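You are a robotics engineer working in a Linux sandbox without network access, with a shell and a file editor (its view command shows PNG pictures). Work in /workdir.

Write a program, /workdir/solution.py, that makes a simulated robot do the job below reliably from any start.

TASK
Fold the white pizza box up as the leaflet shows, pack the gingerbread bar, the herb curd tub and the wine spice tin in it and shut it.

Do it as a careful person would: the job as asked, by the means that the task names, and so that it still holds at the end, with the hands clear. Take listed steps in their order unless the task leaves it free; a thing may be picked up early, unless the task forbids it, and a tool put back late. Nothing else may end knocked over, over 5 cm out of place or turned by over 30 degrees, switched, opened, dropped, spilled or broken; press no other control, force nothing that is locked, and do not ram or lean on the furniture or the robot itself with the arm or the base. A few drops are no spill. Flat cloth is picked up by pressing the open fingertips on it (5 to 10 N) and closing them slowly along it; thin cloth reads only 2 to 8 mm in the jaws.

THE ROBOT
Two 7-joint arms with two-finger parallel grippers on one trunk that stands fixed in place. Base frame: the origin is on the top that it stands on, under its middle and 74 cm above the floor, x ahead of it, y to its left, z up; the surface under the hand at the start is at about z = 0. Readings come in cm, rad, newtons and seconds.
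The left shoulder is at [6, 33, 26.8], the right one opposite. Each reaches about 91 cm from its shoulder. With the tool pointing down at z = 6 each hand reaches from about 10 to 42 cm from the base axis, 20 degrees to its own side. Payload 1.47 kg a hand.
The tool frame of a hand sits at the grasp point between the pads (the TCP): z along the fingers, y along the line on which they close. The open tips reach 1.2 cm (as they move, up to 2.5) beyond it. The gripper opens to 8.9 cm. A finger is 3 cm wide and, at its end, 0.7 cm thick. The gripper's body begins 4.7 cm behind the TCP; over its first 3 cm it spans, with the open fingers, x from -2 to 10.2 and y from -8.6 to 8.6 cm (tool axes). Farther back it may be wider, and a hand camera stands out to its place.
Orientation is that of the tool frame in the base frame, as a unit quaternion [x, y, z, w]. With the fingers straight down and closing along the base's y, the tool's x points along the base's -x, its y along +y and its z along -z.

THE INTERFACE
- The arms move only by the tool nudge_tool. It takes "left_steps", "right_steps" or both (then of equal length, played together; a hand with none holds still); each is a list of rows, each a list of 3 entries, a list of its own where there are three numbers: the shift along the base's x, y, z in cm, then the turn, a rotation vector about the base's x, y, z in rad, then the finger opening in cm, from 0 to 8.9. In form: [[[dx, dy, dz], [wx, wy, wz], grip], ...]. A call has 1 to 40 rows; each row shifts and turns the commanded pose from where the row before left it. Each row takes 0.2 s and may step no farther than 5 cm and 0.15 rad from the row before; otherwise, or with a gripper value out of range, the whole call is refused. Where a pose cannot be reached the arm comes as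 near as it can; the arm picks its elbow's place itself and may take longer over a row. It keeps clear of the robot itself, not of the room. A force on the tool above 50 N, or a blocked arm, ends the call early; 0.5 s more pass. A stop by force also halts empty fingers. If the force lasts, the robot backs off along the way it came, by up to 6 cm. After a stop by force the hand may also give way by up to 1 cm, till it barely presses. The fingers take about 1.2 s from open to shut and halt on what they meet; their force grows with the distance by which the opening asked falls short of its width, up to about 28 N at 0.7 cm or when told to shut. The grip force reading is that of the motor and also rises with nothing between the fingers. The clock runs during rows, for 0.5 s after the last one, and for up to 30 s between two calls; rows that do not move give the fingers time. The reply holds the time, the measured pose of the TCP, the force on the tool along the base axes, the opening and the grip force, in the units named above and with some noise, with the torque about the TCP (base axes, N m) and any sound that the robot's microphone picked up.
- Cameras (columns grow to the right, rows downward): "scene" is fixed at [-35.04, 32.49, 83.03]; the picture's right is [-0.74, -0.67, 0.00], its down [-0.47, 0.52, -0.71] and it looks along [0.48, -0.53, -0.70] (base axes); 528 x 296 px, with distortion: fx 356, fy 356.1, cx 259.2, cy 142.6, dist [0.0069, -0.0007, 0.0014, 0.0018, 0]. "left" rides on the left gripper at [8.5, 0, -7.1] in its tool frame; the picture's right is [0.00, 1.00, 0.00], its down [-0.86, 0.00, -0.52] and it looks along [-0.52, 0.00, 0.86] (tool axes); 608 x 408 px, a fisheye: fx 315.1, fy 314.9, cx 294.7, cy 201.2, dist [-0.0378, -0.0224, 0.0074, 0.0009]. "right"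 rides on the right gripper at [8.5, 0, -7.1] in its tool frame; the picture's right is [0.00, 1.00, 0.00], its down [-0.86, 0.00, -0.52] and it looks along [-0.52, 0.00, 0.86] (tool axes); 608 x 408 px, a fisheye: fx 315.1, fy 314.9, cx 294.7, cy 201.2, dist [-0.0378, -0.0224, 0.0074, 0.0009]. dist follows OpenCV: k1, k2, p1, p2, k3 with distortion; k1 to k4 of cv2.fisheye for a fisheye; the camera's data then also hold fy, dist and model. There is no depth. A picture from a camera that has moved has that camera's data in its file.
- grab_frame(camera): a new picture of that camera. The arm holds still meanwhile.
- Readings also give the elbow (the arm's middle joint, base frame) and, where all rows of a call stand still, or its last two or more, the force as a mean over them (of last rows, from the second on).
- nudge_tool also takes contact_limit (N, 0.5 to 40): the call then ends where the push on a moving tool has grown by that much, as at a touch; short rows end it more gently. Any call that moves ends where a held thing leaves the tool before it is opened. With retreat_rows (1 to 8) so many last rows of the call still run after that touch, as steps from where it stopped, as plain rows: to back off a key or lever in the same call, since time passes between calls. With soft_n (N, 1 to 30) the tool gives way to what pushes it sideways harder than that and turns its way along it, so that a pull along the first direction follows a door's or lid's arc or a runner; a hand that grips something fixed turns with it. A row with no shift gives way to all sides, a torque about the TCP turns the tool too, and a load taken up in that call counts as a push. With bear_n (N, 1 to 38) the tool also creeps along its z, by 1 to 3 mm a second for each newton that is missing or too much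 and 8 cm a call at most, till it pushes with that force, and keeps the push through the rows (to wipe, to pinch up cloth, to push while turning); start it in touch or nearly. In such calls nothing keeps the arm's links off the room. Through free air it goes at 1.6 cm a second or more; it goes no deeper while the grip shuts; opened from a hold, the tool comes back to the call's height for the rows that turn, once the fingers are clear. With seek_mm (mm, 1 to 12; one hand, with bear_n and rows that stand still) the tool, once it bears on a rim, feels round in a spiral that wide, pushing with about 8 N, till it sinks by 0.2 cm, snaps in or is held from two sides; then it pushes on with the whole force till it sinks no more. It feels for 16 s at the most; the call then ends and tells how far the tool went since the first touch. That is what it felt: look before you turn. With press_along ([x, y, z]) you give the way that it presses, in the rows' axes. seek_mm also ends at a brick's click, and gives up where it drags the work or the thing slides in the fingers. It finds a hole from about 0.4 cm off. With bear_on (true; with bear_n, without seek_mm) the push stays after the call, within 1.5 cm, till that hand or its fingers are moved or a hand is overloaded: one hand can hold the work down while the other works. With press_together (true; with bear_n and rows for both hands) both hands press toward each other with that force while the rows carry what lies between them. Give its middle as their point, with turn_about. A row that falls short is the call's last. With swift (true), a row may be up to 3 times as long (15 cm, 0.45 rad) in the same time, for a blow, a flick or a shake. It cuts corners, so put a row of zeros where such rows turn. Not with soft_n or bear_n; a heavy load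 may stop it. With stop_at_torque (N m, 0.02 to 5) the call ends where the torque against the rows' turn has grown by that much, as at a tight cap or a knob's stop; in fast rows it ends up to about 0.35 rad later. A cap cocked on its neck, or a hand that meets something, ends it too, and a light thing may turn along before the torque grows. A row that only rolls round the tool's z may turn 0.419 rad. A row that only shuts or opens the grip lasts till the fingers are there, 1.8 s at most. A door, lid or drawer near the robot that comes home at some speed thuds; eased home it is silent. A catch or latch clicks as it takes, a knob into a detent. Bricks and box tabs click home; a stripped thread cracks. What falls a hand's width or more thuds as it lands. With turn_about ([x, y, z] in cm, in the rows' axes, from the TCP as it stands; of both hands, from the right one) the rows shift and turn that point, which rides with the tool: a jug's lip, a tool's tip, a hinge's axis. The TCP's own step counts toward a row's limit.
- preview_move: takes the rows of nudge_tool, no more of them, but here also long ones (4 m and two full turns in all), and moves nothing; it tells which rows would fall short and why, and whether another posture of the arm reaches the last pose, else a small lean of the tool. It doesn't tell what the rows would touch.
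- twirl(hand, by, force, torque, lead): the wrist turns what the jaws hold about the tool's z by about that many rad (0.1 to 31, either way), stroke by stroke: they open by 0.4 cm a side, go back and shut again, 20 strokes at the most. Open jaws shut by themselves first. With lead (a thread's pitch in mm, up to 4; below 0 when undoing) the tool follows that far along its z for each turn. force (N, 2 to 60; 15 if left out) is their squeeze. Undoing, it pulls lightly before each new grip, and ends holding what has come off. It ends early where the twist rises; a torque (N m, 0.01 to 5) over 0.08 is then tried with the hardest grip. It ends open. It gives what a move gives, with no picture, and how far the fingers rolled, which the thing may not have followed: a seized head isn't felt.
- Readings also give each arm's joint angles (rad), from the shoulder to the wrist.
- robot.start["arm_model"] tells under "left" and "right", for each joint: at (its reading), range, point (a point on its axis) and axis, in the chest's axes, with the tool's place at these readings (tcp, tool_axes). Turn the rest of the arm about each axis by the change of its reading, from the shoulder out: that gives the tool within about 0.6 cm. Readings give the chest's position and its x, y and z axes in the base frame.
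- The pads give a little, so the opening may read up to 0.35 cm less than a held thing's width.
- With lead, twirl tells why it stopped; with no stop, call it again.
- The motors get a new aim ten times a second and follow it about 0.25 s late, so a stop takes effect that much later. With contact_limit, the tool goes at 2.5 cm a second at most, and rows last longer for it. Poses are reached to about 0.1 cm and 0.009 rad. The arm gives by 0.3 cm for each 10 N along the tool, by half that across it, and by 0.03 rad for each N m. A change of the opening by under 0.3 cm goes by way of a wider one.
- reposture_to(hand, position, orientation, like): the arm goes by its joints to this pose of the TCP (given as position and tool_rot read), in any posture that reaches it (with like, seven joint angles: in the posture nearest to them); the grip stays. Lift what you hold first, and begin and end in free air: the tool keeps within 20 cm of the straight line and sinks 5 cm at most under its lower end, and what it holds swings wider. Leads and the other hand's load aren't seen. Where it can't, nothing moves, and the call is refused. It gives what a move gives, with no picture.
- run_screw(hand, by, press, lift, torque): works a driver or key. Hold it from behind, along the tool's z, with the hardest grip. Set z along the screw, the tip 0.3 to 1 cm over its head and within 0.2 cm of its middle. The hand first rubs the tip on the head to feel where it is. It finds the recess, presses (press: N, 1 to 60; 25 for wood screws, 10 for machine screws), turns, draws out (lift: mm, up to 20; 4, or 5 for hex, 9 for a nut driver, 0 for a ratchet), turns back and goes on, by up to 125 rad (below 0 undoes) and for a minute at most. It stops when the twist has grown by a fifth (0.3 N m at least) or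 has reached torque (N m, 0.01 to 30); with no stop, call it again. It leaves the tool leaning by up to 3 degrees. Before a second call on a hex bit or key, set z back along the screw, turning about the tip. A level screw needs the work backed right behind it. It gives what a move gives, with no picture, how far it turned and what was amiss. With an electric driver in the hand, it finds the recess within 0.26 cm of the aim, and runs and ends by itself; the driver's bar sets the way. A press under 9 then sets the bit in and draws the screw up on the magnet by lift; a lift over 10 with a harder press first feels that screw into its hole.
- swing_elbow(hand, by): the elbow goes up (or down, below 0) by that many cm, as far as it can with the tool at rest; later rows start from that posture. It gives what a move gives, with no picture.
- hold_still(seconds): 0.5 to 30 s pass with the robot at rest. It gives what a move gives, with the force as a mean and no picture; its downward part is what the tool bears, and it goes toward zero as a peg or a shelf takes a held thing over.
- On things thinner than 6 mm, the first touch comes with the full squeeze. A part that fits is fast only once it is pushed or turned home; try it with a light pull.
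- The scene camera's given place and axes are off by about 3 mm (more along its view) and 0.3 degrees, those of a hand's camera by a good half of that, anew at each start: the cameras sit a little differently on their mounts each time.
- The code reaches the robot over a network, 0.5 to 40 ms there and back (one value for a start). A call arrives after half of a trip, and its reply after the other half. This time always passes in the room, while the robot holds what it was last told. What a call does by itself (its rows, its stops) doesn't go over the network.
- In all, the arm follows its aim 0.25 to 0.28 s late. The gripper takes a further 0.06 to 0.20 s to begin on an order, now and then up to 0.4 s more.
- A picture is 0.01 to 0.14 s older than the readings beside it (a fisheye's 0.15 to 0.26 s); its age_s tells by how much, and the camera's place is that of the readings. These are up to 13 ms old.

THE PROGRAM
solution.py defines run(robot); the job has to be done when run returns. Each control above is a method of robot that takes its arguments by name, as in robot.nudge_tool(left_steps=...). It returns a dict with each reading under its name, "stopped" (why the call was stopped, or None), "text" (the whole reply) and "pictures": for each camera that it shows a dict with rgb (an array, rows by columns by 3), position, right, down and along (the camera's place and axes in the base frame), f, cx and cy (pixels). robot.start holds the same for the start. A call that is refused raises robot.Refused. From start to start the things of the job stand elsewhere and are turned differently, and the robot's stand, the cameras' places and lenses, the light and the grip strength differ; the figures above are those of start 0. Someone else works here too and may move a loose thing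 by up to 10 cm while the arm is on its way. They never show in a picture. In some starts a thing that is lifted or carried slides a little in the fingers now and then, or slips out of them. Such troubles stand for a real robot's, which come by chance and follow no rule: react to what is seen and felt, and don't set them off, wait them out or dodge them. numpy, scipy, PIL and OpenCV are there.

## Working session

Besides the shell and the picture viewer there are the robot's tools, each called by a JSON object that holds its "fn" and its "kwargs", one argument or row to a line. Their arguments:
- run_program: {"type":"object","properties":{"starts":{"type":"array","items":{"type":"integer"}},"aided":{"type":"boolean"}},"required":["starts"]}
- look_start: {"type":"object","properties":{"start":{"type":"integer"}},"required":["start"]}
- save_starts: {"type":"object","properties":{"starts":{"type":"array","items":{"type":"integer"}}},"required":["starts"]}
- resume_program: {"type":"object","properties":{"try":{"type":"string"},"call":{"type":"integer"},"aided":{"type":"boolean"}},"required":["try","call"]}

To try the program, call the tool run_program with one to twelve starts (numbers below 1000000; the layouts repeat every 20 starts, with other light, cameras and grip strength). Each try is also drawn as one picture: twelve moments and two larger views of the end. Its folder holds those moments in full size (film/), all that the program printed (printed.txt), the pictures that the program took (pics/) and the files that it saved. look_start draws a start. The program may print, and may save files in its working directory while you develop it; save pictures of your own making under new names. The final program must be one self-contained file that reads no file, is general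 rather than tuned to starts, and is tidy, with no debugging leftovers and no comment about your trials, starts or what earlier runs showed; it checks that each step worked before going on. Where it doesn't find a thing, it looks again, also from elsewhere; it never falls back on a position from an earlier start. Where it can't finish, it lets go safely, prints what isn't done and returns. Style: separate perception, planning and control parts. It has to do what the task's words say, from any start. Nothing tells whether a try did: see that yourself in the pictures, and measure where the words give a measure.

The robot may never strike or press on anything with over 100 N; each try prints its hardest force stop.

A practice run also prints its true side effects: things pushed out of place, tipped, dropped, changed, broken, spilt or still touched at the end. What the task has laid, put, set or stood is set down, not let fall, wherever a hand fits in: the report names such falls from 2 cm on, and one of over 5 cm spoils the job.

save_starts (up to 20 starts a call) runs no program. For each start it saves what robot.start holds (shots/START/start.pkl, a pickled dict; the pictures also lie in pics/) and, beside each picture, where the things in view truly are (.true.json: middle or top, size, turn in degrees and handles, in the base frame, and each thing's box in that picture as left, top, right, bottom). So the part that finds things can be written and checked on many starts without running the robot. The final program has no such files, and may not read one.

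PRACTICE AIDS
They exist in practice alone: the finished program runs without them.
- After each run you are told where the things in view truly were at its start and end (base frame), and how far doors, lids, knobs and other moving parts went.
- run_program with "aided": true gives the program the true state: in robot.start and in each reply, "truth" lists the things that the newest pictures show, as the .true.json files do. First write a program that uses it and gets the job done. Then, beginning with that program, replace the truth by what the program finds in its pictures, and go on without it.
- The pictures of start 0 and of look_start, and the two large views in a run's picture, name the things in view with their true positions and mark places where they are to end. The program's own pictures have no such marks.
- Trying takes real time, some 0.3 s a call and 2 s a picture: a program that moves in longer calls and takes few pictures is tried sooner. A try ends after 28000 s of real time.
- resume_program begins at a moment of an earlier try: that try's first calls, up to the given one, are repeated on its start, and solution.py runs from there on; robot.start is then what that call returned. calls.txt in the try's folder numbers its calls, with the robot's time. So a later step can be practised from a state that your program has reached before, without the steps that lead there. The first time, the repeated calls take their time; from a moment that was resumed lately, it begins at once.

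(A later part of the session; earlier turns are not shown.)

```bash
cd /workdir; cat tmp/survey.py; cat dev/viz.py dev/ov.py dev/mont.py; python3 dev/layouts.py > tmp/lay.txt; ls runs | tail -5; ls runs/054_start2 runs/054_start2/pics; cat shots/1/pics/000_scene.true.json | head -c 2500
```

```text
def view_pose(eye, target, top):
    along = unit(target - eye)
    up = unit(top - along * (top @ along))
    z = cos(18) * along + sin(18) * up
    R = pointing(z, up)
    return pose(R, eye - R @ (8.5, 0, -7.1))
def run(robot):
    H = Hands(robot)
    arms = {h: Arm(robot.start['arm_model'][h], np.array(robot.start['chest position'])) for h in HANDS}
    H.move({h: [H.aim[h].at_height(35).opened(0)] for h in HANDS})
    order = sorted(HANDS, key=lambda h: abs(H.pose(h)[1, 3]))
    S = {'left': 1, 'right': -1}
    for eye, target in ((vec(24, 25, 45), vec(24, 3, 0)), (vec(28, 42, 45), vec(26, 46, 0)), (vec(24, 25, 45), vec(24, 3, 0))):
        for h in order:
            m = vec(1, S[h], 1)
            T = view_pose(eye * m, target * m, -Y * m); q, ok = arms[h].solve(T)
            print(h, ok, q.round(2), H.reposture(h, q, T), H.joints(h).round(2))
        for h in HANDS: H.picture(h)
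    H.picture('scene')
import cv2,numpy as np,json
def load(path):
    d=json.load(open(path+'.json')); d['rgb']=cv2.imread(path+'.png')[...,::-1].copy(); return d
def project(c,P):
    P=np.asarray(P,float); d=P-np.array(c['position'])
    x=d@np.array(c['right']); y=d@np.array(c['down']); z=d@np.array(c['along'])
    k=c['dist']
    if c['model']=='fisheye':
        r=np.hypot(x,y)+1e-9; th=np.arctan2(r,z); t2=th*th
        s=th*(1+t2*(k[0]+t2*(k[1]+t2*(k[2]+t2*k[3]))))/r
        u,v=x*s,y*s
    else:
        u,v=x/z,y/z; r2=u*u+v*v; s=1+r2*(k[0]+r2*(k[1]+r2*k[4]))
        u,v=u*s+2*k[2]*u*v+k[3]*(r2+2*u*u), v*s+k[2]*(r2+2*v*v)+2*k[3]*u*v
    return np.stack([c['f']*u+c['cx'],c['fy']*v+c['cy']],-1)
def rect(c,o,ex,ey,xr,yr,ppc):
    X,Y=np.meshgrid(np.arange(xr[0],xr[1],1/ppc),np.arange(yr[0],yr[1],1/ppc))
    uv=project(c,np.array(o)+X[...,None]*np.array(ex)+Y[...,None]*np.array(ey)).astype(np.float32)
    return cv2.remap(c['rgb'],uv[...,0],uv[...,1],cv2.INTER_CUBIC)
import cv2,numpy as np
def overlay(view,solids,col=(255,0,0),sc=1.0,img=None,card=False):
    base=view.rgb[...,::-1].astype(np.uint8) if not card else np.uint8(np.dstack([view.cardness*127+127]*3))
    im=cv2.resize(base,None,fx=sc,fy=sc,interpolation=cv2.INTER_CUBIC) if img is None else img
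    for s in solids:
        ring=s[1::2] if len(s)>4 else s[[0,1,3,2]]
        pts=np.concatenate([np.linspace(a,b,8) for a,b in zip(ring,np.roll(ring,-1,0))])
        cv2.polylines(im,[np.int32(((view.pixels(pts)+.5)*sc-.5)*8)],True,col,1,cv2.LINE_AA,3)
    return im
import sys,cv2,numpy as np,glob,os
# usage: mont.py run scale cols names...
run=glob.glob('/workdir/runs/%03d_*'%int(sys.argv[1]))[0]; sc=float(sys.argv[2]); cols=int(sys.argv[3])
fs=[f for f in sorted(glob.glob(run+'/pics/*.png')) if not os.path.basename(f).startswith('000')]
if len(sys.argv)>4:
    if sys.argv[4]=='film': fs=sorted(glob.glob(run+'/film/*.png')); sel=sys.argv[5:]
    elif sys.argv[4]=='own': fs=sorted(f for f in glob.glob(run+'/*.png')+glob.glob(run+'/*/*.png') if '/pics/' not in f and '/film' not in f); sel=sys.argv[5:]
    else: sel=sys.argv[4:]
    if sel: fs=[fs[int(i)] for i in sel]
ims=[]
for f in fs:
    im=cv2.imread(f)
    if f.endswith(('_left.png','_right.png')) and '/pics/' in f: im=cv2.rotate(im,cv2.ROTATE_180)
    im=cv2.resize(im,None,fx=sc,fy=sc,interpolation=cv2.INTER_CUBIC if sc>1 else cv2.INTER_AREA)
    cv2.putText(im,os.path.basename(f)[:-4],(4,16),0,.5,(0,255,255),1); ims.append(im)
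h=max(i.shape[0] for i in ims); w=max(i.shape[1] for i in ims)
ims=[cv2.copyMakeBorder(i,0,h-i.shape[0],0,w-i.shape[1],0) for i in ims]
while len(ims)%cols: ims.append(np.zeros_like(ims[0]))
cv2.imwrite('/workdir/tmp/a.png',np.vstack([np.hstack(ims[i:i+cols]) for i in range(0,len(ims),cols)]))
print(len(fs),'pictures')
054_start13
054_start16
054_start2
054_start4
054_start9
runs/054_start2:
calls.txt
film
film.png
pics
printed.txt
solution.py

runs/054_start2/pics:
000_left.json
000_left.png
000_right.json
000_right.png
000_scene.json
000_scene.png
005_left.json
005_left.png
006_right.json
006_right.png
009_left.json
009_left.png
010_right.json
010_right.png
014_left.json
014_left.png
015_right.json
015_right.png
016_scene.json
016_scene.png
{"time_s": 0.0, "things": [{"name": "white pizza box", "centre": [16.6, -8.4, 0.2], "size": [16.3, 17.3, 0.3], "yaw": -174.0, "tilt": 0, "foot_top_z": [0.0, 0.3], "box": [232, 149, 300, 211]}, {"name": "gingerbread bar", "centre": [33.4, -47.8, 1.0], "size": [10.0, 4.5, 2.0], "yaw": 51.0, "tilt": 0, "foot_top_z": [0.0, 2.0], "box": [350, 97, 383, 121]}, {"name": "white pizza box inside", "top": [16.7, -8.6, 0.3], "size": [13.6, 13.6], "yaw": -174.0}, {"name": "herb curd tub", "centre": [19.0, 18.1, 1.3], "size": [5.5, 5.5, 2.5], "yaw": 158.0, "tilt": 0, "foot_top_z": [0.0, 2.5], "box": [172, 180, 190, 198]}, {"name": "wine spice tin", "centre": [33.4, 19.9, 1.1], "size": [5.3, 5.3, 2.2], "yaw": -19.0, "tilt": 0, "foot_top_z": [0.0, 2.2], "box": [162, 140, 180, 158]}, {"name": "leaflet", "centre": [49.8, -11.4, 13.3], "size": [42.0, 19.3, 26.5], "yaw": -93.0, "tilt": 0, "foot_top_z": [0.0, 26.5], "box": [183, 20, 319, 122]}, {"name": "white pizza box left front ear", "centre": [26.0, 3.9, 0.2], "handles": [[24.8, 6.1, 0.2]], "moves":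 "turns", "axis": [0.99, 0.1, 0.0], "pivot": [26.3, 1.0, 0.2], "now": -0.0, "shut_open": [90.0, 0.0], "box": [213, 153, 233, 169]}, {"name": "white pizza box left lid wing", "centre": [28.4, -29.2, 0.2], "handles": [[29.9, -30.2, 0.2]], "moves": "turns", "axis": [0.1, -0.99, 0.0], "pivot": [26.6, -29.1, 0.2], "now": 0.0, "shut_open": [90.0, 0.0], "box": [298, 123, 340, 145]}, {"name": "white pizza box left back ear", "centre": [28.3, -18.2, 0.2], "handles": [[27.5, -20.4, 0.2]], "moves": "turns", "axis": [-0.99, -0.1, 0.0], "pivot": [28.1, -15.5, 0.2], "now": 0.0, "shut_open": [90.0, 0.0], "box": [277, 134, 297, 148]}, {"name": "white pizza box left side", "centre": [27.1, -7.3, 0.2], "moves": "turns", "axis": [0.1, -0.99, 0.0], "pivot": [24.7, -7.5, 0.2], "now": 0.0, "shut_open": [90.0, 0.0], "box": [229, 137, 282, 164]}, {"name": "white pizza box lid", "centre": [18.9, -29.9, 0.2], "moves": "turns", "axis": [-0.99, -0.1, 0.0], "pivot": [18.0, -21.8, 0.2], "now": 0.0, "shut_open": [90.0, 0.0], "box": [297, 132, 356, 190]}, {"name": "white pizza box back wall", "centre": [17.8, -19.4, 0.2], "moves": "turns", "axis": [-0.99, -0.1, 0.0], "pivot": [17.5, -17.0, 0.2], "now": -0.0, "shut_open": [90.0, 0.0], "box": [283, 145, 315, 196]}, {"name": "white pizza box lid flap", "centre": [19.9, -39.9, 0.2], "handles": [[20.1, -41.2, 0.2]], "moves": "turns", "axis": [-0.99, -0.1, 0.0], "pivot": [19.7, -38.0, 0.2], "now": 0.0, "shut_open": 
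```

View /workdir/tmp/a.png

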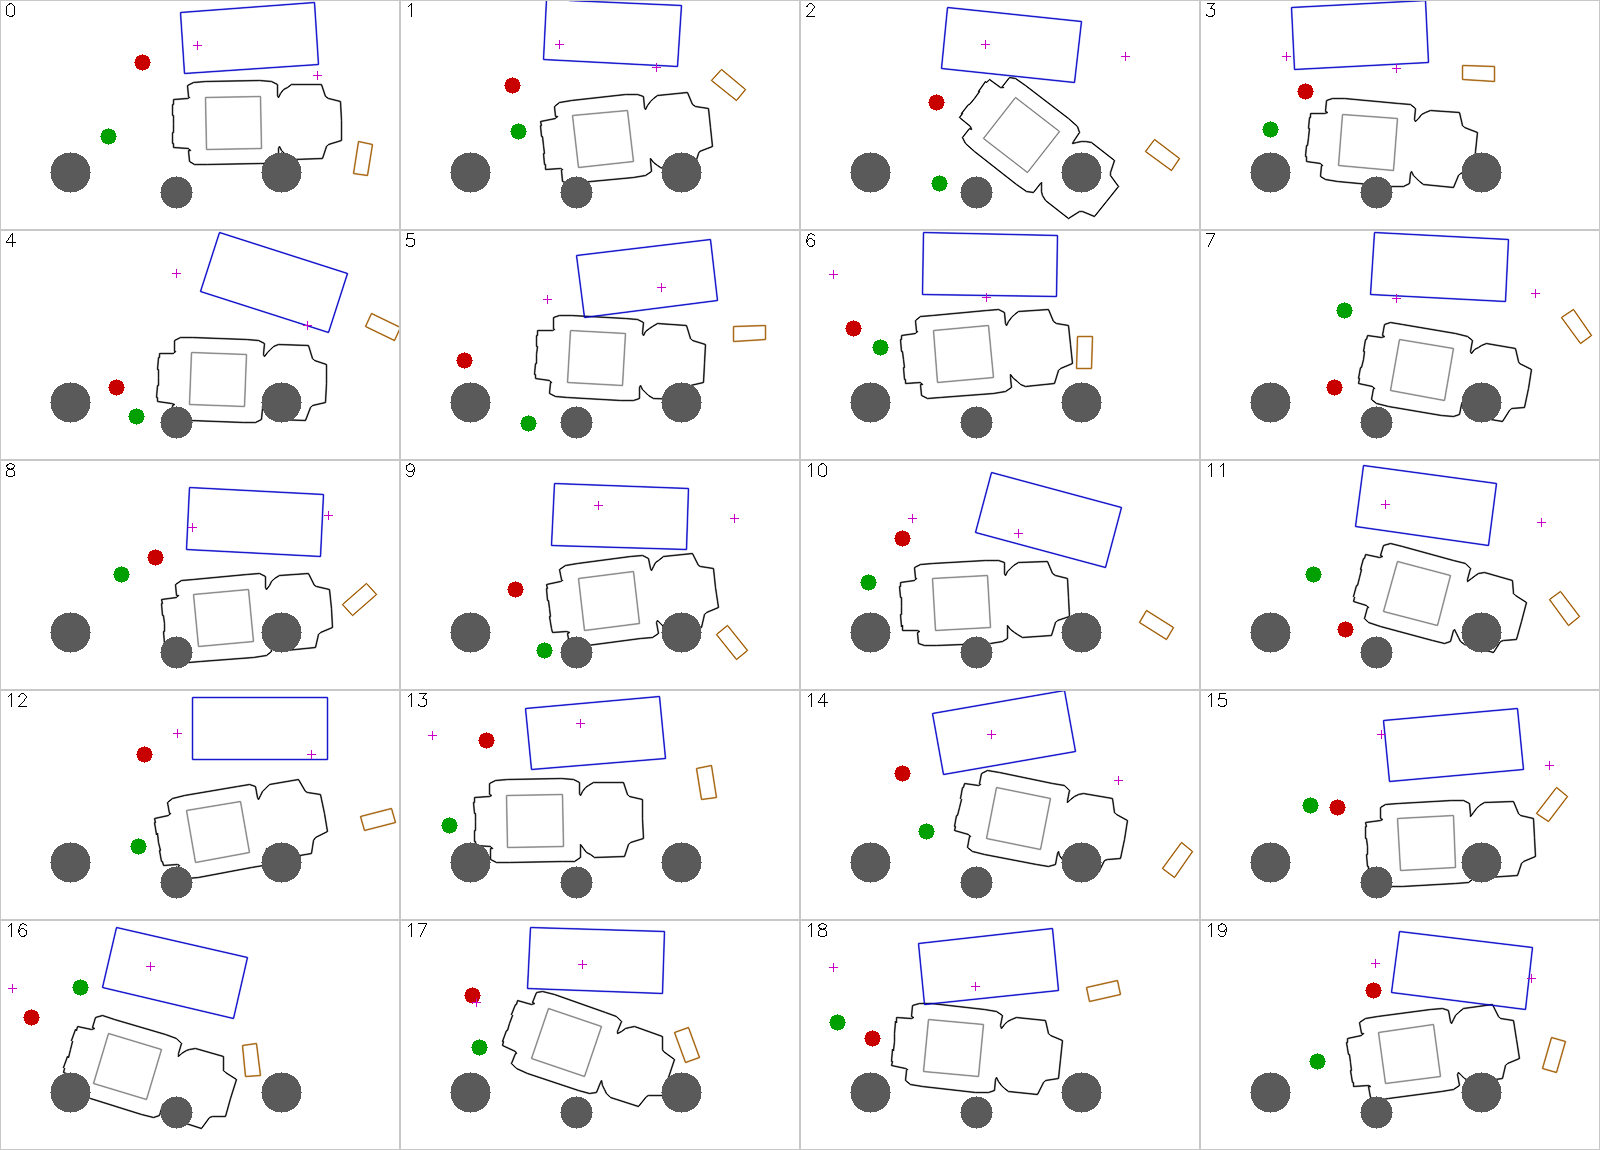

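```bash
cd /workdir; sed -n 244,277p dev/prim.py; for r in 042 044 046 049 053; do echo "=== $r"; f=$(ls -d runs/${r}_* 2>/dev/null| head -1); [ -n "$f" ] && awk '/^def run/{p=1} p' $f/solution.py | cut -c1-260; done
```

```text
    print('  ',b.ang(name))
def front2(b,x0=-4.4,L=10.35):
    out=-Y; H=V(x0,-8.65,0)
    def P(x,z,g=0,lean=15): return tippose(b,H+x*out+z*Z,down(-X,out*lean-X*lean),g,-out)
    b.move(left=[P(L+1.8,4)]*5+[P(L+1.8,.55)],quiet=True)
    b.move(left=[P(*q) for q in [(10.3,.55),(9.7,1.8),(9,3.1),(7.3,5.0,0,13),(5.0,6.4,0,10),(2.2,7.2,0,6),(-.3,7.6,0,2)]],step=.6,quiet=True); frep(b,'up',tw=Y)
    if b.T['front wall']['now']<30: return
    for w in ([(-1.9,7.3),(-3.2,6.4)],[(-3.9,5.2)],[(-3.9,4.2)],[(-3.5,3.2)],[(-2.8,2.4)],[(-2,1.9)],[(-1.2,1.7)]):
        b.move(left=[P(*q,0,0) for q in w]+STILL,step=.6,quiet=True); frep(b,w[-1],tw=Y)
        if np.linalg.norm(fbox(b,'left'))>15: break
    b.look('left')
    b.move(left=[P(*q,0,0) for q in ((-3,2.4),(-4.5,4),(-5,7),(-4,10))],step=1,quiet=True); frep(b,'rest',tw=Y)
def side(b,sg,yp,yf,hp,hf,lean,FM=21):
    h='left' if sg>0 else 'right'; o=other(h); name='left side' if sg<0 else 'right side'
    out=V(sg,0,0); g=4.5; Rb=down(Y*sg,out*6); H=V(sg*8.1,yp,0); Rh=down(-Y*sg,-out*lean)
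    def holder(p):
        hold(b,o,p,Rh,0,31); f=fbox(b,o)
        b.move(**{o:[(b.cmd[o][0]+b.B.apply(out*(.07*(f@out+7))),)]+STILL},quiet=True); print('  bias',fbox(b,o))
    holder(hp)
    def P(x,z): return tippose(b,H+x*out+z*Z,Rb,g,out)
    for k in range(4):
        x,z0=seat(b,h,P,out,4.85,14)
        b.move(**{h:[P(r*np.cos(rad(a)),z0+r*np.sin(rad(a))) for a,r in ((4,x),(14,x-.1),(28,x-.1),(42,x-.05),(52,x))]},quiet=True); s=b.ang(name); f=fbox(b,h)
        b.move(**{h:[P(4.0,3.6),P(5.7,3.3)]},quiet=True); print('  ',f,s,b.ang(name))
        if np.linalg.norm(f)>3 or k: break
    if hf!=hp: rise(b,o,3.7); holder(hf)
    H=V(sg*8.1,yf,0); g=2.5
    def A(a,r=3.9): return P(r*np.cos(rad(a))+.15*np.sin(rad(a)),.15+r*np.sin(rad(a))-.15*np.cos(rad(a)))
    b.move(**{h:[P(5.7,2),P(5.7,2),P(5.6,.25)]},step=1.5,quiet=True)
    b.move(**{h:[P(4.1,.25),P(3.8,1.1),P(3.4,1.9),P(2.8,2.6),P(2.1,3.1)]+[A(a) for a in (75,90,105,120,130,140,150,158)]+STILL},step=.6,tag='fold')
    print('  ',b.ang(name)); a=158
    if np.linalg.norm(fbox(b,h))<2: raise SystemError('lost')
    for k in range(8):
        f=np.linalg.norm(fbox(b,h))
=== 042
def run(robot):
    b=Bot(robot); b.look('left'); b.boxframe(); b.grip['right']=0; b.grip['left']=0
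    R=down(-Y)
    b.move(left=[tippose(b,(-1,-8.2,5.7),R,0),tippose(b,(-1,-8.2,4.8),R,0)]+STILL,step=.5,quiet=True); lrep(b,'press')
    rise(b,'left',14); rise(b,'right',16); lrep(b,'rest')
    b.move(right=[(V(32,-28,22),)],left=[(V(24,6,20),)],quiet=True)
    b.repost('left',*Wp(b,wall_grip(-4.5,up=9))[:2]); b.look('left'); b.boxframe(); b.look('scene')
    b.move(left=[Wp(b,wall_grip(-4.5,up=6),3.5)]*6+[Wp(b,wall_grip(-4.5),3.5)],quiet=True)
    b.move(left=[Wp(b,wall_grip(-4.5),0)],quiet=True); lrep(b,'pinched'); print(b.angles())
    b.o=V(24,5,0); b.B=rv(Z,180)
    b.move(left=[Wp(b,wall_grip(-4.5))],step=1,quiet=True); lrep(b,'slid')
    b.move(left=[Wp(b,wall_grip(-4.5,beta=a)) for a in (5,10,15,20)]+STILL,quiet=True); b.look('scene'); lrep(b,'tilted')
    p,R=flap_grip(-5,-4,34,beta=20)
    b.repost('right',*Wp(b,(p-R.apply(Z)*7,R))[:2])
    b.move(right=[(None,None,7)],quiet=True); b.look('right')
    b.move(right=[Wp(b,(p,R),7)],step=1.5,quiet=True); lrep(b,'around')
    b.move(right=[(None,None,0)],quiet=True); lrep(b,'caught'); b.look('right')
    P=lerp((20,-5,-4,34),(0,25,10,15),8)
    b.move(left=[Wp(b,wall_grip(-4.5,beta=q[0])) for q in P],right=[Wp(b,flap_grip(*q[1:],beta=q[0])) for q in P],quiet=True); lrep(b,'down')
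    b.move(left=[(None,None,3.5)],quiet=True)
    b.move(left=[Wp(b,wall_grip(-4.5,up=6),3.5),Wp(b,wall_grip(-4.5,up=6),0)],quiet=True)
    hold(b,'left',(2,-1),down(-X,-Y*8),0,22)
    t=(25,10,15)
    for u in ((50,20,5),(70,22,-8),(85,20,-15),(65,40,-15),(50,55,-15),(47,24,-8)):
        b.move(right=[Wp(b,flap_grip(*q)) for q in lerp(t,u,6)]+STILL,quiet=True); lrep(b,u); t=u
    b.look('scene')
    b.move(right=[(None,None,5)],quiet=True); p,R=flap_grip(*t)
    b.move(right=[Wp(b,(p-R.apply(Z)*8,R))],quiet=True); b.look('right'); lrep(b,'rest'); joints(b)
=== 044
def run(robot):
    b=Bot(robot); b.look('scene'); b.boxframe(); b.grip['left']=0
    b.move(left=[(b.cmd['left'][0]-V(0,0,.5),)],quiet=True)
    t=(38,11,0)
    b.move(right=[Wp(b,back(flap_grip(*t),8),5),Wp(b,flap_grip(*t),5)],quiet=True); b.move(right=[(None,None,0)],quiet=True); b.look('right'); lrep(b,'pinch')
    for u in ((45,45,-10),(27,88,-15),(38,45,-5)):
        b.move(right=[Wp(b,flap_grip(*q)) for q in lerp(t,u,6)]+STILL,quiet=True); b.look('scene'); lrep(b,u); t=u
    b.move(right=[(None,None,5)],quiet=True)
    b.move(right=[Wp(b,back(flap_grip(*t),8))],quiet=True); b.look('right'); b.look('scene'); lrep(b,'rest'); joints(b)
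    t1,t2=b.T['back wall']['now'],b.T['lid']['now']
    for sg in (-1,1):
        if sg<0: b.repost('right',*Wp(b,wing_grip(t1,t2,sg,15,up=11))[:2])
        else: b.move(right=[Wp(b,wing_grip(t1,t2,sg,90,up=11)),Wp(b,wing_grip(t1,t2,sg,25,up=11))],quiet=True)
        b.move(right=[Wp(b,wing_grip(t1,t2,sg,25,up=11),4.5),Wp(b,wing_grip(t1,t2,sg,25),4.5)],quiet=True); b.move(right=[(None,None,0)],quiet=True); b.look('right'); lrep(b,'pinch'); joints(b)
        b.move(right=[Wp(b,wing_grip(t1,t2,sg,f)) for f in (45,60,75,90,100,112)]+STILL,quiet=True)
        b.look('right'); lrep(b,'top'); joints(b)
        b.move(right=[Wp(b,wing_grip(t1,t2,sg,f)) for f in (95,80,65)],quiet=True); b.move(right=[(None,None,2.5)],quiet=True)
        b.move(right=[Wp(b,wing_grip(t1,t2,sg,65,up=11))],quiet=True,free=True); b.look('right'); lrep(b,'rest')
    t=(t1,t2,0)
    b.repost('right',*Wp(b,back(flap_grip(*t),7))[:2])
    b.move(right=[(None,None,5)],quiet=True); b.move(right=[Wp(b,flap_grip(*t),5)],quiet=True); b.move(right=[(None,None,0)],quiet=True); b.look('right'); lrep(b,'pinch')
    for u in ((28,32,55),(22,26,108),(30,36,60)):
        b.move(right=[Wp(b,flap_grip(*q)) for q in lerp(t,u,6)]+STILL,quiet=True); b.look('scene'); lrep(b,u); t=u
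    b.move(right=[(None,None,3)],quiet=True)
    b.move(right=[Wp(b,back(flap_grip(*t),5))],quiet=True,free=True); b.look('right'); b.look('scene'); lrep(b,'rest'); joints(b)
=== 046
def run(robot):
    b=Bot(robot); b.look('scene'); b.boxframe(); b.grip['left']=0; b.look('right'); b.look('left'); b.look('scene')
    b.move(left=[(b.cmd['left'][0]-V(0,0,.4),)],quiet=True)
    t=(38,11,0)
    b.move(right=[Wp(b,back(flap_grip(*t),8),5),Wp(b,flap_grip(*t),5)],quiet=True); b.move(right=[(None,None,0)],quiet=True)
    for u in ((56,48,-10),(38,20,30),(34,14,112),(38,19,60)):
        b.move(right=[Wp(b,flap_grip(*q)) for q in lerp(t,u,6)]+STILL,quiet=True); lrep(b,u); t=u
    b.move(right=[(None,None,3)],quiet=True)
    b.move(right=[Wp(b,back(flap_grip(*t),6))],quiet=True,free=True); lrep(b,'rest')
    rise(b,'left',14); b.move(right=[(V(30,-26,32),)],quiet=True); b.repost('right',V(26,-28,28),down(X))
    b.repost('left',*Wp(b,side_grip(-1,Y,9))[:2]); b.move(left=[(None,None,3.5)],quiet=True)
    b.move(left=[Wp(b,side_grip(-1,Y))],quiet=True); b.move(left=[(None,None,0)],quiet=True)
    W=[]
    for q in lerp((*b.o[:2],180),(20,0,270),10):
        b.o=V(q[0],q[1],0); b.B=rv(Z,q[2]); W.append(Wp(b,side_grip(-1,Y)))
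    b.move(left=W,quiet=True); b.move(left=[(None,None,3)],quiet=True); b.move(left=[Wp(b,side_grip(-1,Y,11))],quiet=True,free=True)
    b.move(left=[(V(22,20,24),)],quiet=True); b.look('scene'); b.boxframe(); lrep(b,'turned')
    t1,t2=b.T['back wall']['now'],b.T['lid']['now']
    for h,sg in (('left',-1),('right',1)):
        o=other(h); goto(b,o,b.W(-sg*3,-3.5,12),b.B*down(-sg*X),24); hold(b,o,(-sg*3,-3.5),down(-sg*X),0,15)
        p,R,_=Wp(b,wing_grip(t1,t2,sg,35,up=6)); b.move(**{h:[(V(p[0],p[1],26),)]},quiet=True); b.repost(h,V(p[0],p[1],26),R)
        b.move(**{h:[(p,R,6.5),(p,R,6.5),Wp(b,wing_grip(t1,t2,sg,35),6.5)]},quiet=True); b.move(**{h:[(None,None,0)]},quiet=True); b.look(h); lrep(b,'pinch'); joints(b)
        b.move(**{h:[Wp(b,wing_grip(t1,t2,sg,f)) for f in (45,60,75,90,100,112,125)]+STILL},quiet=True)
        b.look(h); lrep(b,'top'); joints(b)
        b.move(**{h:[Wp(b,wing_grip(t1,t2,sg,f)) for f in (110,95,80,68)]},quiet=True); b.move(**{h:[(None,None,2.5)]},quiet=True)
        b.move(**{h:[Wp(b,wing_grip(t1,t2,sg,68,up=8)),(V(24,-sg*22,26),)]},quiet=True,free=True); rise(b,o,14); b.move(**{o:[(V(22,sg*20,24),None)]},quiet=True); b.look('scene'); lrep(b,'rest')
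    b.boxframe()
    pack(b,'right','gingerbread bar',(0,4.3),-X,4.5,.5); lrep(b,'bar')
    pack(b,'left','herb curd tub',(3.3,-2.3),X,5.5,.8); lrep(b,'tub')
    pack(b,'left','wine spice tin',(-3.3,-2.3),X,5.3,.7)
    b.look('scene'); b.boxframe(); lrep(b,'packed')
    t=(b.T['back wall']['now'],b.T['lid']['now']); SG={'left':-1,'right':1}
    for h in HANDS: goto(b,h,*Wp(b,wing_peg(*t,SG[h],14,up=9))[:2],24)
    b.move(**{h:[(None,None,0)] for h in HANDS},quiet=True)
    b.move(**{h:[Wp(b,wing_peg(*t,SG[h],11.5,d=2.1))] for h in HANDS},quiet=True); b.look('scene'); lrep(b,'beside')
=== 049
def run(robot):
    b=Bot(robot); b.look('scene'); b.boxframe(); b.grip={h:0 for h in HANDS}
    t=(35,15); SG={'left':-1,'right':1}; xs=7.15
    b.move(**{h:[(b.cmd[h][0]+b.B.apply(X)*SG[h]*8+6*Z,)] for h in HANDS},quiet=True)
    for h in HANDS: b.repost(h,*Wp(b,peg(*t,SG[h],17,up=6))[:2])
    b.move(**{h:[Wp(b,peg(*t,SG[h],12))] for h in HANDS},quiet=True); b.look('scene'); lrep2(b,'beside')
    b.move(**{h:[Wp(b,peg(*t,SG[h],xs))]+STILL for h in HANDS},step=.5,quiet=True); b.look('scene'); lrep2(b,'squeezed'); t=(35,15,0)
    for u in ((55,30,.4),(72,42,1),(86,52,1.6),(90,62,2.0),(90,73,2.2)):
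        b.move(**{h:[Wp(b,peg(q[0],q[1],SG[h],xs,bias=q[2])) for q in lerp(t,u,5)]+STILL for h in HANDS},quiet=True); b.look('scene'); lrep2(b,u); t=u
        if max(b.force(h)[2] for h in HANDS)>12: break
    joints(b)
    b.move(**{h:[(b.cmd[h][0]+b.B.apply(X)*SG[h]*2.6,)]+STILL for h in HANDS},step=.5,quiet=True); b.look('scene'); lrep2(b,'let go')
    b.move(**{h:[(b.cmd[h][0]+b.B.apply(X)*SG[h]*4+8*Z,)]+STILL*8 for h in HANDS},quiet=True); b.look('scene'); lrep2(b,'up')
=== 053
def run(robot):
    b=Bot(robot); b.look('scene'); b.boxframe(); b.grip={h:0 for h in HANDS}; lrep2(b,'start')
    b.move(**{h:[(b.cmd[h][0]+b.B.apply(X)*sg*6+4*Z,)] for h,sg in (('left',-1),('right',1))},quiet=True)
    Rs=down(-X,Y*12); H=V(0,8.85,4.95)
    def top(e,s=5,up=0): return tippose(b,H+s*dirv(180-e)+(up)*dirv(90-e)-Rs.apply(Y)*.7*np.sign(-Rs.apply(Y)[1]),Rs,0)
    b.repost('right',*top(29,up=12)[:2]); b.move(right=[top(29,up=1)],quiet=True)
    b.move(right=[top(22)]+STILL,step=.4,quiet=True); b.look('scene'); lrep2(b,'lid 22')
    Rp=down(X,-Y*12-X*10)
    def P(e,a,r=2.9,off=0):
        c=H+16.25*dirv(180-e)+r*dirv(180+a)+(.15+off)*dirv(90+a); c[2]=max(c[2],5.7); c[1]+=1.1*np.clip((a-45)/40,0,1)
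        return tippose(b,c-Rp.apply(Y)*.7*np.sign(Rp.apply(Y)[1]),Rp,0)
    b.repost('left',*Wp(b,(V(-12,-10,21),Rp))[:2]); joints(b)
    b.move(left=[P(22,25,off=3),P(22,25,off=.6)],quiet=True); b.look('scene'); lrep2(b,'before')
    b.move(left=[P(22,a) for a in (35,45,55,65,75,85)]+STILL,step=.5,quiet=True); b.look('scene'); lrep2(b,'in')
    for es in ((20,18,16),(14,12,10),(8,)):
        b.move(right=[top(e) for e in es]+STILL,left=[P(e,88) for e in es]+STILL,quiet=True); b.look('scene'); lrep2(b,es)
    b.look('left'); b.look('right')
    p=b.cmd['left'][0]-b.B.apply(Y)*2.8
    b.move(left=[(p,),(p+Z*6,),(p+Z*12-b.B.apply(X)*14,)],step=1,quiet=True,free=True); b.look('scene'); lrep2(b,'off')
    b.move(right=[top(8,up=1),top(8,13,up=1),top(0,13,.1)]+STILL,step=.6,quiet=True); b.look('scene'); lrep2(b,'press')
    b.move(right=[top(0,13,-.2)]+STILL,step=.2,quiet=True); b.look('scene'); lrep2(b,'press')
    b.move(right=[top(0,13,up=7),(V(28,-20,20),)],quiet=True); b.look('scene'); lrep2(b,'end')
    robot.hold_still(seconds=20); b.look('scene'); b.look('right'); lrep2(b,'later')
```

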